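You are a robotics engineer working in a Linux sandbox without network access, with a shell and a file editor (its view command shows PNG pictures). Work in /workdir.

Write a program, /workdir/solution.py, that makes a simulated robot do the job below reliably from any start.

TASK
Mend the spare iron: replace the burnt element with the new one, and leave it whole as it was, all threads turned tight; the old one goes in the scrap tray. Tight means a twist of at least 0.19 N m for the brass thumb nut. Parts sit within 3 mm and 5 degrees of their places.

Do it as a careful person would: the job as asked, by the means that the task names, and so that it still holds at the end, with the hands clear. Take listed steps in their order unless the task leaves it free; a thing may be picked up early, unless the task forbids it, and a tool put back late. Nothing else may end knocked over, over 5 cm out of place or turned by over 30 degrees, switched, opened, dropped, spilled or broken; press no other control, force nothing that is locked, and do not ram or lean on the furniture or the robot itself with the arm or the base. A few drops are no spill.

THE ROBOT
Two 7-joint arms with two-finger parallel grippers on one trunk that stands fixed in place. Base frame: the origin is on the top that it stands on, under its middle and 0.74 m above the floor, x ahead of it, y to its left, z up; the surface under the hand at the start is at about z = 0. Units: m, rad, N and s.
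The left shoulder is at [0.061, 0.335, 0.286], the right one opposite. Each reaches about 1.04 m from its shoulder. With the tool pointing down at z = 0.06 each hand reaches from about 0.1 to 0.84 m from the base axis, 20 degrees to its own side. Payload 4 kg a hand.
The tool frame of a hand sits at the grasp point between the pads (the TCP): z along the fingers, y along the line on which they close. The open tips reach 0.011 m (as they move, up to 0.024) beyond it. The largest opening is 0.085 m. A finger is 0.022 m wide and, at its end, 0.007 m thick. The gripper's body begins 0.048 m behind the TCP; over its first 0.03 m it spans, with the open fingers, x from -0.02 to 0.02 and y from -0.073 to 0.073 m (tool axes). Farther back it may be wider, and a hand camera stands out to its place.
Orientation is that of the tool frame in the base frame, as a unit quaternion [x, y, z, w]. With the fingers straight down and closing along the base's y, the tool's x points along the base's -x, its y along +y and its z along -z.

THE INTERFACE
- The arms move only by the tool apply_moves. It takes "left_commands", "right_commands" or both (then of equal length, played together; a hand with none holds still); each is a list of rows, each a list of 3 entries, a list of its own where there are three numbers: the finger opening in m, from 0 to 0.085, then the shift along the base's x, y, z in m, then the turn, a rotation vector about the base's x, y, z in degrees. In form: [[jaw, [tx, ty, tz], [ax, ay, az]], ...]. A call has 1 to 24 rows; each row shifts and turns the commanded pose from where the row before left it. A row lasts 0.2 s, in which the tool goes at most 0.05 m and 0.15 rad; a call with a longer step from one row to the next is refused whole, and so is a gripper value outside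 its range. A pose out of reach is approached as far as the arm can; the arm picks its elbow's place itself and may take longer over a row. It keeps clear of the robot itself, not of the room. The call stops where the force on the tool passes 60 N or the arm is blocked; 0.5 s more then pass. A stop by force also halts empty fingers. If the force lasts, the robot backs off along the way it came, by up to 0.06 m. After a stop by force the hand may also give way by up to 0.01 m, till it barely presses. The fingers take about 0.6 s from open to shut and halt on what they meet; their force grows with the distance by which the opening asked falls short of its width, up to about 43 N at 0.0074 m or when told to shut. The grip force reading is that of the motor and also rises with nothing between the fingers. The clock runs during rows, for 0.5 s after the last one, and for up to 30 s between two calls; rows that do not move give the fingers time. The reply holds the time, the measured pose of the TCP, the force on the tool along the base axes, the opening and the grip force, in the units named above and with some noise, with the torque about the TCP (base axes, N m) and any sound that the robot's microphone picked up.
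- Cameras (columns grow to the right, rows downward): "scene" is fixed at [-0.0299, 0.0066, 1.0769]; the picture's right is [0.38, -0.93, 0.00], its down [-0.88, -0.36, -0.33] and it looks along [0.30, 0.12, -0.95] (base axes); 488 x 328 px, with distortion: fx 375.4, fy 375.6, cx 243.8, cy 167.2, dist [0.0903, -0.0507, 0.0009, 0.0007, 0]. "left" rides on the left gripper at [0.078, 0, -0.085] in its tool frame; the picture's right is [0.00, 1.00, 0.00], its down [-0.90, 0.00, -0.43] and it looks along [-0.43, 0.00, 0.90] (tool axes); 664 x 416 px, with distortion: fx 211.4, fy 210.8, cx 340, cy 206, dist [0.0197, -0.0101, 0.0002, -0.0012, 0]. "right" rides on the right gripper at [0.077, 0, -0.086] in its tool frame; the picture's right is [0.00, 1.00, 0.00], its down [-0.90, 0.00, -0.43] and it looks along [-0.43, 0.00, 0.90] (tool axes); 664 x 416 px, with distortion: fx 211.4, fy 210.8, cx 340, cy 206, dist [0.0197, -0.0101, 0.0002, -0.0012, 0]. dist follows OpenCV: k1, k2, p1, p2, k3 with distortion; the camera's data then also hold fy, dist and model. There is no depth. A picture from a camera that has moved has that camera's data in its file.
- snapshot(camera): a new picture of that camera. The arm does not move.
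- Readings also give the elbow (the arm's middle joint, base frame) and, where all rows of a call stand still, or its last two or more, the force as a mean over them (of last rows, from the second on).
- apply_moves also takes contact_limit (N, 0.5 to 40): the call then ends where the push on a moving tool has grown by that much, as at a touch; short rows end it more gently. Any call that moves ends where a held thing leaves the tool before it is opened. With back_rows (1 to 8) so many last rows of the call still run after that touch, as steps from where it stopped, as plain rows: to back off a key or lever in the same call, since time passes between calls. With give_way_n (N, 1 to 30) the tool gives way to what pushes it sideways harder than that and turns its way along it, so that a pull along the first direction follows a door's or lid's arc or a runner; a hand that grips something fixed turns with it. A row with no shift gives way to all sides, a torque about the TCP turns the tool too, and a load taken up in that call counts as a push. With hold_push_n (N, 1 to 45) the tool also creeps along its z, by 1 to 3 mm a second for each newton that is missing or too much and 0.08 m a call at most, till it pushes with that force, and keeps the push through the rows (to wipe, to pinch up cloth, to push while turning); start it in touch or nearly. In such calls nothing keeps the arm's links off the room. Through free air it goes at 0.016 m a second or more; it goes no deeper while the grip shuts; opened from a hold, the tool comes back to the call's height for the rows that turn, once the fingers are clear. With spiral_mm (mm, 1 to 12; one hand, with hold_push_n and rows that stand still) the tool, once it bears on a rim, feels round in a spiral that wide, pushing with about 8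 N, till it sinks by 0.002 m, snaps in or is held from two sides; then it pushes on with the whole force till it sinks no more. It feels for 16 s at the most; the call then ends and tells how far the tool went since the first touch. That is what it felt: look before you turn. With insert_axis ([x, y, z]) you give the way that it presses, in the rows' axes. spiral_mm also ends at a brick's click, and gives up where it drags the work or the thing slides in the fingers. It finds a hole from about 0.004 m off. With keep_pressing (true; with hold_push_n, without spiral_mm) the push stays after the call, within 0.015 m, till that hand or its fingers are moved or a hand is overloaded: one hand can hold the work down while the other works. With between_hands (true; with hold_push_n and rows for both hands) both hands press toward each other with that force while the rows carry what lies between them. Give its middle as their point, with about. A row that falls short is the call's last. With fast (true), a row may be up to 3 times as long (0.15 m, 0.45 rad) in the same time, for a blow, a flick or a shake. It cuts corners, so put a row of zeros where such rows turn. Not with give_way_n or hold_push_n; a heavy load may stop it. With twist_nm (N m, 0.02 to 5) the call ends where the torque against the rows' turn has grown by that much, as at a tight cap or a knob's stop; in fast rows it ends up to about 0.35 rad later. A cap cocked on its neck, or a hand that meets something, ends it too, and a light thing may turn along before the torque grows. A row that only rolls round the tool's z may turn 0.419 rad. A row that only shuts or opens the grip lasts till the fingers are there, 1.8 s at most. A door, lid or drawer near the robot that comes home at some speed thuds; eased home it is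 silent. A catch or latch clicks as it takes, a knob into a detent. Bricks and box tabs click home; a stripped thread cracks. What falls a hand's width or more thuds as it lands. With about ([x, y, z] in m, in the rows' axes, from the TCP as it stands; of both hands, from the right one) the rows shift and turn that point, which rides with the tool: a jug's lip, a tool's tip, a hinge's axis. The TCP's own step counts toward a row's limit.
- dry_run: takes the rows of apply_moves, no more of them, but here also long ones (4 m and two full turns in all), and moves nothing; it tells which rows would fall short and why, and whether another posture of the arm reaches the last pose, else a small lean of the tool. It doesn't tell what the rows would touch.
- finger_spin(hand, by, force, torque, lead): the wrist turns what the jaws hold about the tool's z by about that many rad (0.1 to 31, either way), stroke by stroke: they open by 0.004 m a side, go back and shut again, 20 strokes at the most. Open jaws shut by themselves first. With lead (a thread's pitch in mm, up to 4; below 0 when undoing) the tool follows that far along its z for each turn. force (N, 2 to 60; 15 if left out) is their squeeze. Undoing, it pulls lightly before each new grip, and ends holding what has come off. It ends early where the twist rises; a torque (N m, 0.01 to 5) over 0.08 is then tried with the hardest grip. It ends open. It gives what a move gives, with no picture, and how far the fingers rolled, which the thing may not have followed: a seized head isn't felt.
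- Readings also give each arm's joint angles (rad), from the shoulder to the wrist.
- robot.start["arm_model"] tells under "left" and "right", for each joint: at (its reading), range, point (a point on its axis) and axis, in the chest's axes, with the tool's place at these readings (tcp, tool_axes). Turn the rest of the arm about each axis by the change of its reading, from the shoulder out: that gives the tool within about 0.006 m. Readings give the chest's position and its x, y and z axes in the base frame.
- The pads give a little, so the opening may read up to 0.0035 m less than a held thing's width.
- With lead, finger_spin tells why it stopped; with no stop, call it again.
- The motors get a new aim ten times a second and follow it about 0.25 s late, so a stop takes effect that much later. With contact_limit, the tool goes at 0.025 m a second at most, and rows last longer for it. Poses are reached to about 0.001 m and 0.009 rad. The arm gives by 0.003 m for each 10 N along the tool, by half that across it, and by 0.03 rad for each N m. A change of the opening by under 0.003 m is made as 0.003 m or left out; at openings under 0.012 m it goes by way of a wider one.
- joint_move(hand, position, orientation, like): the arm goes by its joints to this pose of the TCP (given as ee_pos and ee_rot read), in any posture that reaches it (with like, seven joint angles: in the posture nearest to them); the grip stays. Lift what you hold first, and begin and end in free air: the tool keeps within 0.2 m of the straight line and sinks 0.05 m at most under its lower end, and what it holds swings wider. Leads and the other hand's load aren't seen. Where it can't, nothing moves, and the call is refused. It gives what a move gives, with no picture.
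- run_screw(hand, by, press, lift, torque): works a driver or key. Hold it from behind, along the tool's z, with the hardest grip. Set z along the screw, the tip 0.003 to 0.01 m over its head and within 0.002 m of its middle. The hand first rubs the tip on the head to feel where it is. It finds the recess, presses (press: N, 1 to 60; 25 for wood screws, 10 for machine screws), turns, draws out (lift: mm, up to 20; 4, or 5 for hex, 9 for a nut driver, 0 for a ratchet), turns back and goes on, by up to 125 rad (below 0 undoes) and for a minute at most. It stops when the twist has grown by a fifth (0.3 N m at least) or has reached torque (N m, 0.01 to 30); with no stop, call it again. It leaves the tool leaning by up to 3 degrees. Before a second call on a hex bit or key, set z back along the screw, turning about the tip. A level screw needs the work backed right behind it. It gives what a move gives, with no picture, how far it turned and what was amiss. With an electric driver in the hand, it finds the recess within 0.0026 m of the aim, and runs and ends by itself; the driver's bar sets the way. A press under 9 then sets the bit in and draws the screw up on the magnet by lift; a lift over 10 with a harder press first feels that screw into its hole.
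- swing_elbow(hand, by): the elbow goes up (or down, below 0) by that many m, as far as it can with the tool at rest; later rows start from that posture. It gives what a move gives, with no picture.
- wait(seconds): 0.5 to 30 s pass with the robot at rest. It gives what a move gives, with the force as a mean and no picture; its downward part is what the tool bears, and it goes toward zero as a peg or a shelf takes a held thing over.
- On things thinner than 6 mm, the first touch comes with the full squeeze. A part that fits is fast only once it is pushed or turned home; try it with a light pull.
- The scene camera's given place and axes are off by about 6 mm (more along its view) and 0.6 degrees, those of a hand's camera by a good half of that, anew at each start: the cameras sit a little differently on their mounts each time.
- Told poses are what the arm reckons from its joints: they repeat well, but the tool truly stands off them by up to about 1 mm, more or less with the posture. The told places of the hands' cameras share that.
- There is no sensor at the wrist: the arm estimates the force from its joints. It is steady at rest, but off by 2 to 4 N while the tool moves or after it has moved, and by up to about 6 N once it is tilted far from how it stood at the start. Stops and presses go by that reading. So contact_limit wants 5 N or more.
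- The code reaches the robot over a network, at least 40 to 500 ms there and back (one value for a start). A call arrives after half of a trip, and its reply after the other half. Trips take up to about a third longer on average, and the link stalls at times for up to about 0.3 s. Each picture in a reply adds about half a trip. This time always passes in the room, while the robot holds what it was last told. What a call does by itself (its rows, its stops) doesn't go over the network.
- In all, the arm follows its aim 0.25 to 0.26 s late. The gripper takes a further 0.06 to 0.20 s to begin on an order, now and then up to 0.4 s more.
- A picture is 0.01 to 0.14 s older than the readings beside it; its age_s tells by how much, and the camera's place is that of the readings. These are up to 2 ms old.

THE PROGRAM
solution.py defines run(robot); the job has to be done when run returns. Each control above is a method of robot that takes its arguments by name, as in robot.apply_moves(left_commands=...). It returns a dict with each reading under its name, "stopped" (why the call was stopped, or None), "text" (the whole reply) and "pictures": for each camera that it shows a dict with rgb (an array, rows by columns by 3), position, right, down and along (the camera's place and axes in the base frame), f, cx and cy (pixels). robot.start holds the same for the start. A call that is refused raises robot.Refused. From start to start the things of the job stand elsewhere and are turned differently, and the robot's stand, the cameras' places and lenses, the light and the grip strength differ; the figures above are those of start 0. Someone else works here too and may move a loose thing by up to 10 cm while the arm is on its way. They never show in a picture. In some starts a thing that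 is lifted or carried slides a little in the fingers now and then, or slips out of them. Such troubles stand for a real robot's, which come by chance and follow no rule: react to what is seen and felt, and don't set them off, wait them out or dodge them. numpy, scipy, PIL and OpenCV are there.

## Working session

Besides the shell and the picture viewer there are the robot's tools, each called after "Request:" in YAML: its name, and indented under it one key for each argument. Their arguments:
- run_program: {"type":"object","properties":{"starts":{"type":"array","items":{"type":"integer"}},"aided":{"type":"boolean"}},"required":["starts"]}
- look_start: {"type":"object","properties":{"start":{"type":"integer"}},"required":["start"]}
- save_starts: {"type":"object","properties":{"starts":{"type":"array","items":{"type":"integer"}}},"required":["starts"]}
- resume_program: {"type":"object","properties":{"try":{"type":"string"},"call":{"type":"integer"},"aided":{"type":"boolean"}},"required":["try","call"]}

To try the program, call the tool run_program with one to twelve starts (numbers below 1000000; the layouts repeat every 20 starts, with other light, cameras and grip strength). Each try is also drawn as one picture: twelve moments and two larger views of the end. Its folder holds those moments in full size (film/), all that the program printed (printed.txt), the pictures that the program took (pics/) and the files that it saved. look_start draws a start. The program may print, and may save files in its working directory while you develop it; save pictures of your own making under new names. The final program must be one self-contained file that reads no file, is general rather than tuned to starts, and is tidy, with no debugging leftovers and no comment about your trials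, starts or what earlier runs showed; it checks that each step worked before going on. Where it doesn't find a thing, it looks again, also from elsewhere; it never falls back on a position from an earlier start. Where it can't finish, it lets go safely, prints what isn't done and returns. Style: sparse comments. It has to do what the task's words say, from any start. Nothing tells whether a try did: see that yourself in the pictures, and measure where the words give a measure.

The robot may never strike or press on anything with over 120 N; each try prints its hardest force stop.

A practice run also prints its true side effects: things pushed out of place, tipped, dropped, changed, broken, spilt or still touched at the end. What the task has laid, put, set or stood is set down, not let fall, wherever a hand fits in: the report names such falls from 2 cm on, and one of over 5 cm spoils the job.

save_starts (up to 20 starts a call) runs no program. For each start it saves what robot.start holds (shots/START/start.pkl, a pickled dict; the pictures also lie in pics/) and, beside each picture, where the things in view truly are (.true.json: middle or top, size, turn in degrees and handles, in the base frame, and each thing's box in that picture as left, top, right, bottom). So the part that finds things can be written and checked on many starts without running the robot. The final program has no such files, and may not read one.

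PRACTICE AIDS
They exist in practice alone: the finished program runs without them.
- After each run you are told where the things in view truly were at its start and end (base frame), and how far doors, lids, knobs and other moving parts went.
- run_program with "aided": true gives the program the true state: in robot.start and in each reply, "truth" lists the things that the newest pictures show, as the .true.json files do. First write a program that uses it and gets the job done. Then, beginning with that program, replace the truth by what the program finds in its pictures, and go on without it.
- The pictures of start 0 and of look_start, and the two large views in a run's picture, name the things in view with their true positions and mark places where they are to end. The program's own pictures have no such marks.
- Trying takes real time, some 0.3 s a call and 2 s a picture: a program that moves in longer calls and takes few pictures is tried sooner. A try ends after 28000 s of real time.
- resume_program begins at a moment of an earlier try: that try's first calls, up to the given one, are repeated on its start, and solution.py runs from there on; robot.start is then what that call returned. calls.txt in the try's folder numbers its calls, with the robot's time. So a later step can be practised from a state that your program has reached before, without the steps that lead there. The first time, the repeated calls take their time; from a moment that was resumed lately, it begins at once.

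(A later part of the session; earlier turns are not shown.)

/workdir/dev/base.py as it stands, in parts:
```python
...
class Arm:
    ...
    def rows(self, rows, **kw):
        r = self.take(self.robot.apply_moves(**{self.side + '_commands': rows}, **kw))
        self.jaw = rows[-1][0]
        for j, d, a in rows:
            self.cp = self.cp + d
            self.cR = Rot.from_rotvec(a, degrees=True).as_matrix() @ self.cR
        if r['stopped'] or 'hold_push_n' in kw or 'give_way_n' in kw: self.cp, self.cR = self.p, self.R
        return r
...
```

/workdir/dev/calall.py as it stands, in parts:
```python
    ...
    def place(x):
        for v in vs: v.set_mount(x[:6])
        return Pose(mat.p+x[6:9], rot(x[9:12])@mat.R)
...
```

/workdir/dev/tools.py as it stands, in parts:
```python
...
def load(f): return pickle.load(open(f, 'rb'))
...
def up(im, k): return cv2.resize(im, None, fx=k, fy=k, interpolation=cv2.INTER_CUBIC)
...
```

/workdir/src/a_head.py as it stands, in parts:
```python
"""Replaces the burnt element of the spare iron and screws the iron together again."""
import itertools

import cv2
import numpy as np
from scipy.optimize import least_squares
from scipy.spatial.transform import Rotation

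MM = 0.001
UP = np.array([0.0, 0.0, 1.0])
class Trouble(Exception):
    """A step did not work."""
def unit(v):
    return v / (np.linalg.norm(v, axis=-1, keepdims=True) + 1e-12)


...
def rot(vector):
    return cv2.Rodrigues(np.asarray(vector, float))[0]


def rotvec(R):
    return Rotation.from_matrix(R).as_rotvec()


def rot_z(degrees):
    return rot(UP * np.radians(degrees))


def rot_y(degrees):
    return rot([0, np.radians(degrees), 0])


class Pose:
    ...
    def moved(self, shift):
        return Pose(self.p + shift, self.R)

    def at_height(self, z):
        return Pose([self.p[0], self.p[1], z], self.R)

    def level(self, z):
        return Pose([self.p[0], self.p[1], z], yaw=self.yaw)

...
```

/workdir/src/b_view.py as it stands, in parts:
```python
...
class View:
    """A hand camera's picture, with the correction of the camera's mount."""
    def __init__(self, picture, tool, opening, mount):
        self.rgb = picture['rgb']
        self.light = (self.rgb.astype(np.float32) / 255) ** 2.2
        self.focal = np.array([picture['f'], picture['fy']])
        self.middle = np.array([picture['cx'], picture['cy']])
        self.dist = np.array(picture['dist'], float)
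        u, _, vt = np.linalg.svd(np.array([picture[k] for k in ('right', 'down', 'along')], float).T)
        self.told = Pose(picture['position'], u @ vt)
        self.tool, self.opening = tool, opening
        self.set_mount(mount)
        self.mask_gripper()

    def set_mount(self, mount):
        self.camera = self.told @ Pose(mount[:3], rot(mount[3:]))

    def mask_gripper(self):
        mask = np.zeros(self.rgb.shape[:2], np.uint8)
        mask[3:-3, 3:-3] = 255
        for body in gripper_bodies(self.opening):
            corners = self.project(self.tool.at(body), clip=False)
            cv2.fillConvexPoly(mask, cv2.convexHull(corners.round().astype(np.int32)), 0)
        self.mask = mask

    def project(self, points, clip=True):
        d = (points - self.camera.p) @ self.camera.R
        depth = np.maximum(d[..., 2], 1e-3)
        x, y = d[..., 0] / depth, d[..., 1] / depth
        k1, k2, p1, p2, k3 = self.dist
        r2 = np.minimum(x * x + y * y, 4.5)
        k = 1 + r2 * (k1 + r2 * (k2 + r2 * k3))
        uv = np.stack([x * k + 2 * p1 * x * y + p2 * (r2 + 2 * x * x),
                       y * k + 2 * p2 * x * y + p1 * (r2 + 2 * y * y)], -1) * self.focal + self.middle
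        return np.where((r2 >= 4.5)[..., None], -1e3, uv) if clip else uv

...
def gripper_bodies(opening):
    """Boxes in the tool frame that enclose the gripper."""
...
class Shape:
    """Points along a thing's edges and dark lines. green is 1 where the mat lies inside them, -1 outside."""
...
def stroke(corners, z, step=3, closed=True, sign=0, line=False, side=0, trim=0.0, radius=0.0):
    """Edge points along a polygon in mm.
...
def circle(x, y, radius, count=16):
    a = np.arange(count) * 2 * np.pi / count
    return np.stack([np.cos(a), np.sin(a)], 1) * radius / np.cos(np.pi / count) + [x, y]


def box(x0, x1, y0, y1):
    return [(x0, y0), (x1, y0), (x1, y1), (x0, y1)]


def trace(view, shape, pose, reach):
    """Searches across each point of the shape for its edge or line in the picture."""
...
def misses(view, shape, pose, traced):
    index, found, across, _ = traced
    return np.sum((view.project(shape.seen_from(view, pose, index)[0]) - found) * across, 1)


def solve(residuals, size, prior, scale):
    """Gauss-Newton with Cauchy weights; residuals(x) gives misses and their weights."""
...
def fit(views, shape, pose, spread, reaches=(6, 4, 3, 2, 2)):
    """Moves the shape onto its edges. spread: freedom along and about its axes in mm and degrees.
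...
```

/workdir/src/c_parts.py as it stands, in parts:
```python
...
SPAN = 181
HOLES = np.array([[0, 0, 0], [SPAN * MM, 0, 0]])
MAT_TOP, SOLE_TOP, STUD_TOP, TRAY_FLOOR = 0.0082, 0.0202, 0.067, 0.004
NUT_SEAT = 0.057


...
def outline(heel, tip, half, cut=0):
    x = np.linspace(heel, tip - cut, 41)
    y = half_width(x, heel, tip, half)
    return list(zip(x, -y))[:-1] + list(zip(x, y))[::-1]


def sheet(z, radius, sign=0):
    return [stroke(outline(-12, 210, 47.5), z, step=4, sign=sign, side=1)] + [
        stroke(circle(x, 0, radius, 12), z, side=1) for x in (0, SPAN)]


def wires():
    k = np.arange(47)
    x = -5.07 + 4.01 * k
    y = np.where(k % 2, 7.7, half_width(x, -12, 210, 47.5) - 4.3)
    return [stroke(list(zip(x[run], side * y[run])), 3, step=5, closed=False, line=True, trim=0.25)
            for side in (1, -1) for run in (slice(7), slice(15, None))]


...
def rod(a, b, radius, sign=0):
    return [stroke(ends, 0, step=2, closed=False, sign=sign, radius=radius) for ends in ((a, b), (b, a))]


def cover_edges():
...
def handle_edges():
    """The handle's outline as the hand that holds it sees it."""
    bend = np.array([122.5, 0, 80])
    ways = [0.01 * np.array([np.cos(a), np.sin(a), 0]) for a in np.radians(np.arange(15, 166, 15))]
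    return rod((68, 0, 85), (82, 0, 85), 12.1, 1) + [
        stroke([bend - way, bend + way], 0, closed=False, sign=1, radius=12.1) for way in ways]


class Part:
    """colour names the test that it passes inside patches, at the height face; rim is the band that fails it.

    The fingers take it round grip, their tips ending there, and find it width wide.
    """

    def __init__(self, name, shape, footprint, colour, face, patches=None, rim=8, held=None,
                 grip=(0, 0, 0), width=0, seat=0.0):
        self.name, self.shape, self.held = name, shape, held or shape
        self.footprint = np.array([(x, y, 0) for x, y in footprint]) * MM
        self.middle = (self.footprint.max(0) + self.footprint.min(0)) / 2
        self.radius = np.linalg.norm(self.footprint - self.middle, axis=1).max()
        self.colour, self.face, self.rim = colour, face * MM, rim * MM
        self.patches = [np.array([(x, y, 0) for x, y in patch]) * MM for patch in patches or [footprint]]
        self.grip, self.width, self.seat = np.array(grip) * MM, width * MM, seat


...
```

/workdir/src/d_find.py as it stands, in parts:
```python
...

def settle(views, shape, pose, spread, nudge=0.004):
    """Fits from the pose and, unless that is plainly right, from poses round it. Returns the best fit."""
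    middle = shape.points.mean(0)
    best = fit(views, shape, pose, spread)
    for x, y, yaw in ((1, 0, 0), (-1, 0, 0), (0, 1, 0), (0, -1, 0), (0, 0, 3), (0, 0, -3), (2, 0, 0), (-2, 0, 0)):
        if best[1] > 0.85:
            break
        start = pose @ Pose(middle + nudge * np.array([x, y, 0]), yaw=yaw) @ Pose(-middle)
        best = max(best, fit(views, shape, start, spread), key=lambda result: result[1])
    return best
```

```bash
cd /workdir; python - <<'E'
s=open('/workdir/src/b_view.py').read()
old=s[s.index("        self.set_mount(mount)\n"):s.index("    def project(")]
new='''        self.set_mount(mount)

    def set_mount(self, mount):
        self.camera = self.told @ Pose(mount[:3], rot(mount[3:]))
        self.mask = np.pad(np.full(np.subtract(self.rgb.shape[:2], 6), 255, np.uint8), 3)
        self.mask = self.without(self.tool.at(body) for body in gripper_bodies(self.opening)).mask

    def without(self, bodies):
        """The same view with these convex bodies masked out."""
        view = copy.copy(self)
        view.mask = self.mask.copy()
        for body in bodies:
            body = body[(body - self.camera.p) @ self.camera.R[:, 2] > 0.005]
            if len(body) > 2:
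                corners = self.project(body, clip=False).clip(-5000, 5000)
                cv2.fillConvexPoly(view.mask, cv2.convexHull(corners.round().astype(np.int32)), 0)
        return view

'''
s=s.replace(old,new).replace("self.rgb = picture['rgb']","self.picture, self.rgb = picture, picture['rgb']")
s=s.replace("self.picture, self.rgb = picture, picture['rgb']","self.rgb = picture['rgb']")
open('/workdir/src/b_view.py','w').write(s)
s=open('/workdir/src/a_head.py').read()
s=s.replace("import itertools\n","import copy\nimport itertools\n").replace("from scipy.optimize import least_squares\n","")
s=s.replace("""    def level(self, z):""","""    def turned(self, degrees):
        return Pose(self.p, rot_z(degrees) @ self.R)

    def level(self, z):""")
open('/workdir/src/a_head.py','w').write(s)

s=open('/workdir/src/c_parts.py').read()
s=s[:s.index("class Part:")]+'''def prism(corners, low, high):
    return np.array([(x, y, z) for z in (low, high) for x, y in corners]) * MM


class Part:
    """What a thing looks like and how it is held.

    Its patches, at the height face, pass the test named by colour, and a rim round them does not.
    The finger tips end at grip and find it width wide. On the iron its underside rests at seat,
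    and the studs enter its holes at entry.
    """

    def __init__(self, name, shape, footprint, top, colour, face, patches=None, rim=10, held=None, handle=None,
                 grip=(0, 0, 0), width=0, seat=0.0, entry=0):
        self.name, self.shape, self.held = name, shape, held or shape
        self.bodies = [prism(footprint, 0, top)] + ([] if handle is None else [handle])
        self.footprint = self.bodies[0][:len(footprint)]
        self.middle = (self.footprint.max(0) + self.footprint.min(0)) / 2
        self.radius = np.linalg.norm(self.footprint - self.middle, axis=1).max()
        self.colour, self.face, self.rim = colour, face * MM, rim * MM
        self.patches = [np.array([(x, y, 0) for x, y in patch]) * MM for patch in patches or [footprint]]
        self.grip, self.width, self.seat, self.entry = np.array(grip) * MM, width * MM, seat, entry * MM

    def at(self, pose, swell=0.0):
        return [pose.at(body + swell * unit(body - body.mean(0))) for body in self.bodies]


def element(name):
    return Part(name, Shape(*sheet(3, 3.75), *wires()), outline(-12, 210, 47.5), 3, 'wired', 3, rim=20,
                grip=(37, 0, 4.5), width=24, seat=SOLE_TOP)


def nut(name):
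    shape = Shape(stroke(circle(0, 0, 12.15, 32), 14), stroke(circle(0, 0, 3.3, 24), 14, sign=1),
                  stroke(circle(0, 0, 12.15, 24), 0, side=-1))
    return Part(name, shape, circle(0, 0, 12.5), 14, 'brass', 12, grip=(0, 0, 3), width=24, seat=0.057)


MAT = Part('mat', Shape(stroke(box(-150, 150, -75, 75), 8.2, step=5, sign=1, side=1), green=1),
           box(-150, 150, -75, 75), 8.2, 'green', 8.2, rim=15,
           patches=[box(-150, -126, -75, 75), box(126, 150, -75, 75), box(-150, 150, -75, -58), box(-150, 150, 58, 75)])
TRAY = Part('scrap tray', Shape(stroke(box(-135, 135, -72.5, 72.5), 28, step=5, side=1, trim=0.08)),
            box(-135, 135, -72.5, 72.5), 28, 'red', 24, rim=15)
SOLE = Shape(stroke(outline(-21, 226, 56.6, 6), 0, step=4, side=1), green=-1)
STUDS = Shape(*(edge for x in (0, SPAN) for edge in rod((x, 0, 14), (x, 0, 45), 3)))
BURNT, NEW = element('burnt element'), element('new element')
PLATE = Part('pressure plate', Shape(*sheet(8, 4.1), stroke(box(25.3, 48.6, -14.6, 14.6), 8, step=2, trim=0.1)),
             outline(-12, 210, 47.5), 8, 'dark', 8, grip=(88, 0, 10), width=12, seat=SOLE_TOP + 0.003)
COVER = Part('cover', Shape(*cover_edges(), stroke(circle(SPAN, 0, 3.7, 12), 36)), outline(-20, 223, 55.5), 36,
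             'dark', 38, patches=[box(19, 47, 22, 42), box(37, 143, -16, 16)], rim=14,
             held=Shape(*cover_edges(), *handle_edges()), handle=prism(box(37, 143, -14, 14), 36, 100),
             grip=(90.3, 0, 69), width=23, seat=0.022, entry=28)
NUTS = nut('heel nut'), nut('nose nut')
'''
s=s.replace("MAT_TOP, SOLE_TOP, STUD_TOP, TRAY_FLOOR = 0.0082, 0.0202, 0.067, 0.004\nNUT_SEAT = 0.057\n","SOLE_TOP, STUD_TOP, THREAD_TOP, TRAY_FLOOR = 0.0202, 0.067, 0.063, 0.004\n").replace("def sheet(z, radius, sign=0)","def sheet(z, radius)").replace("step=4, sign=sign, side=1","step=4, side=1")
open('/workdir/src/c_parts.py','w').write(s)

s=open('/workdir/src/d_find.py').read()
s=s[:s.index("def settle(")]+'''def settle(views, shape, pose, spread, nudge=0.004):
    """Fits from the pose, then from poses round the best fit while that helps. Returns what fit does."""
    middle = shape.points.mean(0)
    best = fit(views, shape, pose, spread)
    for _ in range(4):
        before = best[1]
        for x, y, yaw in ((2, 0, 0), (-2, 0, 0), (0, 1, 0), (0, -1, 0), (0, 0, 3), (0, 0, -3), (1, 0, 0), (-1, 0, 0)):
            if best[1] > 0.85:
                return best
            start = pose @ Pose(middle + nudge * np.array([x, y, 0]), yaw=yaw) @ Pose(-middle)
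            other = fit(views, shape, start, spread)
            if other[1] > best[1] + 0.03:
                best = other
        if best[1] == before:
            break
        pose = best[0] if max(spread[3:5]) < 1 else Pose(best[0].p, pose.R)
    return best


def sure(result):
    return result[1] > 0.55 and result[2] > 0.2


def calibrate(views, mat):
    """Works out how a hand's camera sits on its mount from several views of the mat."""
    spread = np.array([0.005] * 3 + [0.008] * 3 + [0.01, 0.01, 0.0004, 0.001, 0.001, 0.05, 0.2])
    x = np.zeros(13)

    def placed(x):
        for view in views:
            view.set_mount(x[:6])
        return Pose(mat.p + x[6:9], rot(x[9:12]) @ mat.R)

    for reach in (20, 14, 10, 6, 4, 3, 2, 2):
        pose = placed(x)
        traces = [trace(view, MAT.shape, pose, reach) for view in views]
        weight = np.concatenate([t[3] for t in traces])

        def residuals(change):
            trial = placed(x + change)
            miss = [misses(view, MAT.shape, trial, t) for view, t in zip(views, traces)]
            return np.concatenate(miss) + x[12] + change[12], 4 * weight

        x = x + solve(residuals, 13, (x, spread), reach / 4)
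    met = np.sum((abs(residuals(np.zeros(13))[0]) < 0.5) & (weight > 0.3))
    return x[:6], placed(x).level(0), met
'''
open('/workdir/src/d_find.py','w').write(s)
E
cat > src/e_arm.py <<'E'


# ---------------------------------------------------------------- the arms

DOWN = np.diag([-1.0, 1.0, -1.0])
UPPER_ARM, FOREARM, HAND, TIPS = 0.4208, 0.3143, 0.3095, 0.024
TRAVEL_HEIGHT, TRAVEL_RADIUS, WIDE_OPEN = 0.18, 0.33, 0.085
STILL = [0.0, 0.0, 0.0]


def hand_at(point, yaw, tilt=0):
    return Pose(point, rot_z(yaw) @ rot_y(tilt) @ DOWN)


def grip_on(part, turn=0, tilt=0):
    """The hand's pose in the part's frame. Unturned, the camera is on the heel's side; tilt leans away from it."""
    lean = np.radians(tilt)
    tips = part.grip + rot_z(turn) @ [-0.006 * np.tan(lean), 0, 0.011 * abs(np.sin(lean))]
    return hand_at(tips, turn, tilt) @ Pose([0, 0, -TIPS])


def azimuth(v):
    return np.degrees(np.arctan2(v[1], v[0]))


def gap(a, b):
    """The distance and the angle between two poses."""
    return np.linalg.norm(a.p - b.p), np.degrees(np.linalg.norm(rotvec(a.R @ b.R.T)))


def line(a, b, step=0.04):
    distance, angle = gap(a, b)
    count = int(max(distance / step, angle / 8)) + 1
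    turn = rotvec(b.R @ a.R.T)
    return [Pose(a.p + (b.p - a.p) * s, rot(turn * s) @ a.R) for s in np.arange(1, count + 1) / count]


class Arm:
    def __init__(self, robot, side):
        self.robot, self.side = robot, side
        self.sign = 1 if side == 'left' else -1
        points = np.array(robot.start['arm_model'][side]['point'])
        self.shoulder = robot.start['chest position'] + np.array([*points[0, :2], points[1, 2]])
        self.mount = np.zeros(6)
        self.load, self.hold = None, None
        self.note(robot.start)
        self.jaw = min(self.width, WIDE_OPEN)

    def note(self, reply):
        def reading(name):
            return np.array(reply[f'{self.side}_{name}'], float)

        self.pose = Pose(reading('ee_pos'), Rotation.from_quat(reading('ee_rot')).as_matrix())
        self.width, self.joints, self.elbow = float(reading('grip_width')), reading('joint angles'), reading('elbow')
        self.force = reading('mean force' if f'{self.side}_mean force' in reply else 'wrist_force')
        return reply['stopped']

    def wrist(self, pose):
        return pose.p - HAND * pose.R[:, 2] - self.shoulder

    def roll(self, pose):
        """How far the hand is rolled from the middle of its range."""
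        return (pose.yaw - azimuth(self.wrist(pose))) % 360 - 180

    def rolled(self, point, roll):
        return hand_at(point, azimuth(point - self.shoulder) + roll - 180)

    def comfort(self, *poses):
        """1 where all the poses are easy to reach, 0 at the arm's limits."""
        worst = 1.0
        for pose in poses:
            wrist = self.wrist(pose)
            stretch, fold = np.linalg.norm(wrist), np.linalg.norm(wrist - UPPER_ARM * UP)
            worst = min(worst, (stretch - 0.24) / 0.07, (0.72 - stretch) / 0.07, (fold - 0.32) / 0.06,
                        (172 - abs(self.roll(pose))) / 25)
        return worst

    def eased(self, pose):
        """A pose near this one that is easy to reach."""
        wrist = self.wrist(pose)
        radius = np.hypot(*wrist[:2])
        least = np.sqrt(max(0.27 ** 2, 0.37 ** 2 - (wrist[2] - UPPER_ARM) ** 2))
        most = np.sqrt(0.68 ** 2 - wrist[2] ** 2)
        pose = pose.moved(wrist * [1, 1, 0] * (np.clip(radius, least, most) / radius - 1))
        roll = self.roll(pose)
        return pose.turned(np.clip(roll, -160, 160) - roll)

    def posture(self, pose):
        """The joint angles for an upright hand with the elbow up."""
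        wrist = self.wrist(pose)
        stretch = np.clip(np.linalg.norm(wrist), 0.2, 0.73)
        a, b = UPPER_ARM, FOREARM
        lean = np.arccos(wrist[2] / stretch) - np.arccos((a * a + stretch ** 2 - b * b) / (2 * a * stretch))
        bend = np.pi - np.arccos((a * a + b * b - stretch ** 2) / (2 * a * b))
        turn, roll = -self.sign * np.radians([azimuth(wrist), self.roll(pose)])
        return [float(q) for q in (turn, lean, 0, bend, 0, np.pi - lean - bend, roll)]

    def play(self, rows, **options):
        for first in range(0, len(rows), 24):
            stopped = self.note(self.robot.apply_moves(**{f'{self.side}_commands': rows[first:first + 24]}, **options))
            if stopped:
                return stopped
        return None

    def follow(self, path, **options):
        path = [self.pose] + path
        shifts = np.diff(np.round([pose.p - self.pose.p for pose in path], 4), axis=0).round(4)
        turns = [np.degrees(rotvec(b.R @ a.R.T)) for a, b in zip(path, path[1:])]
        return self.play([[self.jaw, s.tolist(), t.tolist()] for s, t in zip(shifts, turns)], **options)

    def go(self, target, step=0.04):
        stopped = self.follow(line(self.pose, target, step))
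        if stopped:
            raise Trouble(f'the {self.side} arm was stopped: {stopped}')

    def reach(self, target, distance=0.0003, angle=0.3):
        for _ in range(4):
            if all(np.less(gap(self.pose, target), (distance, angle))):
                return
            self.go(target)
        if any(np.greater(gap(self.pose, target), (0.003, 1.5))):
            raise Trouble(f'the {self.side} arm falls short of {target.p.round(3)}')

    def feel(self, target, limit=8):
        """Goes to the target unless it touches something twice at the same place. Returns how far it fell short."""
        last = None
        for _ in range(5):
            way = target.p - self.pose.p
            if not self.follow(line(self.pose, target, 0.004), contact_limit=limit):
                return 0.0
            self.check_load()
            short = np.linalg.norm(target.p - self.pose.p)
            if short < 0.002 or last is not None and abs(short - last) < 0.0015:
                break
            last = short
            self.go(self.pose.moved(-0.004 * unit(way)))
        return short

    def rise(self, height, step=0.02):
        self.go(self.pose.moved(height * UP), step)

    def travel(self, target):
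        """Goes round the shoulder at a safe height, rolling the hand the way that its joint allows."""
        def waypoint(pose):
            out = (pose.p - self.shoulder) * [1, 1, 0]
            pose = pose.moved(unit(out) * max(0, TRAVEL_RADIUS - np.linalg.norm(out)))
            return pose.at_height(max(pose.p[2], TRAVEL_HEIGHT))

        roll = self.roll(self.pose)
        roll += 360 * round((-self.sign * np.degrees(self.joints[6]) - roll) / 360)
        turn = self.roll(target) - roll + azimuth(self.wrist(target)) - azimuth(self.wrist(self.pose))
        if np.linalg.norm((target.p - self.pose.p)[:2]) < 0.02 and abs(turn) < 20:
            return self.reach(target, 0.001, 0.6)
        a, b = waypoint(self.pose), waypoint(target)
        ends = np.array([(np.hypot(*out[:2]), np.radians(azimuth(out)), out[2])
                         for out in (a.p - self.shoulder, b.p - self.shoulder)])
        swing = rotvec(rot_z(-turn) @ b.R @ a.R.T)
        length = np.linalg.norm((ends[1] - ends[0]) * [1, ends[:, 0].max(), 1])
        count = int(max(length / 0.04, (abs(np.radians(turn)) + np.linalg.norm(swing)) / 0.14)) + 1
        path = line(self.pose, a)
        for s in np.arange(1, count + 1) / count:
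            radius, angle, height = ends[0] + (ends[1] - ends[0]) * s
            point = self.shoulder + [radius * np.cos(angle), radius * np.sin(angle), height]
            path.append(Pose(point, rot_z(turn * s) @ rot(swing * s) @ a.R))
        stopped = self.follow(path)
        if stopped:
            raise Trouble(f'the {self.side} arm was stopped: {stopped}')
        self.raise_elbow()
        self.reach(target, 0.001, 0.6)
        self.check_load()

    def raise_elbow(self):
        lean = self.posture(self.pose)[1]
        low = self.shoulder[2] + UPPER_ARM * np.cos(lean) - self.elbow[2]
        if self.joints[1] < 0 < lean and not self.load:
            self.unfold(self.pose)
        elif low > 0.015:
            self.note(self.robot.swing_elbow(hand=self.side, by=float(low)))

    def unfold(self, target):
        try:
            self.note(self.robot.joint_move(hand=self.side, position=target.p.tolist(), like=self.posture(target),
                                            orientation=Rotation.from_matrix(target.R).as_quat().tolist()))
        except self.robot.Refused:
            self.go(target.at_height(self.pose.p[2]))

    def park(self):
        self.travel(hand_at([0.26, self.sign * 0.66, 0.21], self.sign * 60 - 180))

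    def spin(self, degrees):
        count = round(abs(degrees) / 15)
        stopped = self.play([[self.jaw, STILL, [0, 0, degrees / count]]] * count)
        if stopped:
            raise Trouble(f'the {self.side} hand was stopped while turning: {stopped}')

    def grip(self, jaw):
        self.jaw = float(jaw)
        self.play([[self.jaw, STILL, STILL]])

    def weigh(self):
        self.play([[self.jaw, STILL, STILL]] * 3)
        return self.force[2]

    def check_load(self):
        if self.load and self.width < self.load.width - 0.008:
            part, self.load = self.load, None
            raise Trouble(f'the {part.name} slipped out of the fingers')

    def look(self):
        picture = self.robot.snapshot(camera=self.side)['pictures'][self.side]
        return View(picture, self.pose, self.width, self.mount)
E
cat > dev/t5.py <<'E'
exec(open('dev/lib.py').read())
import json
class Rb: pass
for st in range(20):
    Rb.start=pickle.load(open(f'shots/{st}/start.pkl','rb')); arms=[Arm(Rb,s) for s in ('left','right')]
    T=json.load(open(glob.glob(f'shots/{st}/pics/*scene.true.json')[0]))['things']
    def tp(name,back,z):
        t=[t for t in T if name in t['name']][0]; return Pose([*(t.get('centre') or t['top'])[:2],z],yaw=t['yaw'])@Pose([-back*MM,0,0])
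    iron=tp('mat',103,SOLE_TOP); el=tp('new el',99,0); tray=tp('tray',0,TRAY_FLOOR)
    def plan(part,src,dsts,turns,tilts):
        o=[]
        for a,turn,tilt,(k,d) in itertools.product(arms,turns,tilts,enumerate(dsts)):
            g=grip_on(part,turn,tilt); P=[src@g,d@g]; c=a.comfort(*P,*[p.moved(.055*UP) for p in P]); o.append((c-.02*abs(tilt),round(c,2),a.side[0],turn,tilt,k))
        return max(o)[1:]
    print(st,'new',plan(NEW,el,[iron],(0,180),range(-15,31,5)),'any',plan(NEW,el,[el],(0,90,180,270),range(-20,36,5)),'burnt',plan(BURNT,iron,[tray@Pose([0,0,0],yaw=y)@Pose(-BURNT.middle) for y in (0,180)],(0,180),range(-15,31,5)),'cover',plan(COVER,iron,[iron.moved([.15,.125,-.02])],(0,),(0,)),'plate',plan(PLATE,iron,[iron.moved([.15,-.125,-.02])],(0,),(0,)))
E
python dev/t5.py
```

```text
0 new (1.0, 'l', 180, -5, 0) any (1.0, 'l', 180, 0, 0) burnt (np.float64(0.8), 'r', 0, -15, 1) cover (1.0, 'l', 0, 0, 0) plate (1.0, 'r', 0, 0, 0)
1 new (np.float64(0.75), 'r', 180, -15, 0) any (np.float64(0.95), 'r', 180, -15, 0) burnt (1.0, 'r', 180, 0, 1) cover (1.0, 'r', 0, 0, 0) plate (1.0, 'r', 0, 0, 0)
2 new (np.float64(0.89), 'r', 0, -15, 0) any (1.0, 'r', 270, -15, 0) burnt (np.float64(0.98), 'r', 180, 0, 1) cover (np.float64(0.6), 'r', 0, 0, 0) plate (np.float64(0.64), 'r', 0, 0, 0)
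3 new (1.0, 'l', 180, -5, 0) any (1.0, 'l', 270, 0, 0) burnt (np.float64(0.57), 'l', 180, 5, 0) cover (1.0, 'l', 0, 0, 0) plate (1.0, 'r', 0, 0, 0)
4 new (np.float64(0.89), 'l', 180, 0, 0) any (np.float64(0.93), 'l', 270, 0, 0) burnt (np.float64(0.77), 'r', 0, -15, 1) cover (1.0, 'l', 0, 0, 0) plate (1.0, 'r', 0, 0, 0)
5 new (np.float64(0.96), 'r', 0, -10, 0) any (1.0, 'r', 90, -10, 0) burnt (np.float64(0.77), 'r', 180, 0, 1) cover (1.0, 'r', 0, 0, 0) plate (1.0, 'r', 0, 0, 0)
6 new (np.float64(0.99), 'r', 0, -10, 0) any (np.float64(0.99), 'r', 0, -10, 0) burnt (1.0, 'r', 0, -5, 1) cover (1.0, 'r', 0, 0, 0) plate (1.0, 'r', 0, 0, 0)
7 new (np.float64(0.94), 'l', 180, 0, 0) any (1.0, 'l', 180, 0, 0) burnt (np.float64(0.57), 'r', 180, 0, 1) cover (1.0, 'r', 0, 0, 0) plate (1.0, 'r', 0, 0, 0)
8 new (np.float64(0.84), 'l', 180, 25, 0) any (np.float64(0.86), 'r', 180, -20, 0) burnt (np.float64(0.99), 'r', 0, 0, 0) cover (np.float64(0.59), 'r', 0, 0, 0) plate (np.float64(0.64), 'r', 0, 0, 0)
9 new (1.0, 'l', 180, 10, 0) any (1.0, 'l', 180, 10, 0) burnt (1.0, 'r', 180, 0, 1) cover (1.0, 'r', 0, 0, 0) plate (1.0, 'r', 0, 0, 0)
10 new (np.float64(0.92), 'r', 0, -10, 0) any (1.0, 'l', 270, 5, 0) burnt (np.float64(0.92), 'r', 180, 0, 1) cover (1.0, 'r', 0, 0, 0) plate (1.0, 'r', 0, 0, 0)
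11 new (1.0, 'l', 180, -10, 0) any (1.0, 'l', 270, 0, 0) burnt (np.float64(0.33), 'l', 180, 0, 0) cover (1.0, 'r', 0, 0, 0) plate (1.0, 'r', 0, 0, 0)
12 new (1.0, 'r', 0, 0, 0) any (1.0, 'r', 270, 0, 0) burnt (np.float64(0.95), 'r', 0, -15, 1) cover (1.0, 'l', 0, 0, 0) plate (1.0, 'r', 0, 0, 0)
13 new (1.0, 'l', 180, 15, 0) any (1.0, 'r', 270, -10, 0) burnt (np.float64(0.92), 'r', 180, 0, 1) cover (1.0, 'r', 0, 0, 0) plate (1.0, 'r', 0, 0, 0)
14 new (1.0, 'l', 180, 0, 0) any (1.0, 'l', 270, 0, 0) burnt (np.float64(0.8), 'r', 180, 0, 1) cover (1.0, 'r', 0, 0, 0) plate (1.0, 'r', 0, 0, 0)
15 new (1.0, 'l', 180, 0, 0) any (1.0, 'l', 270, 0, 0) burnt (np.float64(0.92), 'r', 180, 0, 1) cover (1.0, 'r', 0, 0, 0) plate (1.0, 'r', 0, 0, 0)
16 new (np.float64(0.94), 'l', 180, 0, 0) any (np.float64(0.94), 'l', 180, 0, 0) burnt (1.0, 'l', 180, 5, 0) cover (1.0, 'r', 0, 0, 0) plate (1.0, 'r', 0, 0, 0)
17 new (1.0, 'r', 0, -10, 0) any (1.0, 'r', 0, -10, 0) burnt (np.float64(0.93), 'r', 0, 0, 1) cover (1.0, 'r', 0, 0, 0) plate (1.0, 'r', 0, 0, 0)
18 new (np.float64(1.0), 'l', 180, -5, 0) any (1.0, 'l', 270, 0, 0) burnt (np.float64(0.8), 'r', 0, -15, 1) cover (1.0, 'l', 0, 0, 0) plate (1.0, 'r', 0, 0, 0)
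19 new (np.float64(0.68), 'r', 180, -15, 0) any (np.float64(0.92), 'l', 90, 15, 0) burnt (np.float64(0.92), 'r', 180, 0, 1) cover (1.0, 'r', 0, 0, 0) plate (1.0, 'r', 0, 0, 0)
```

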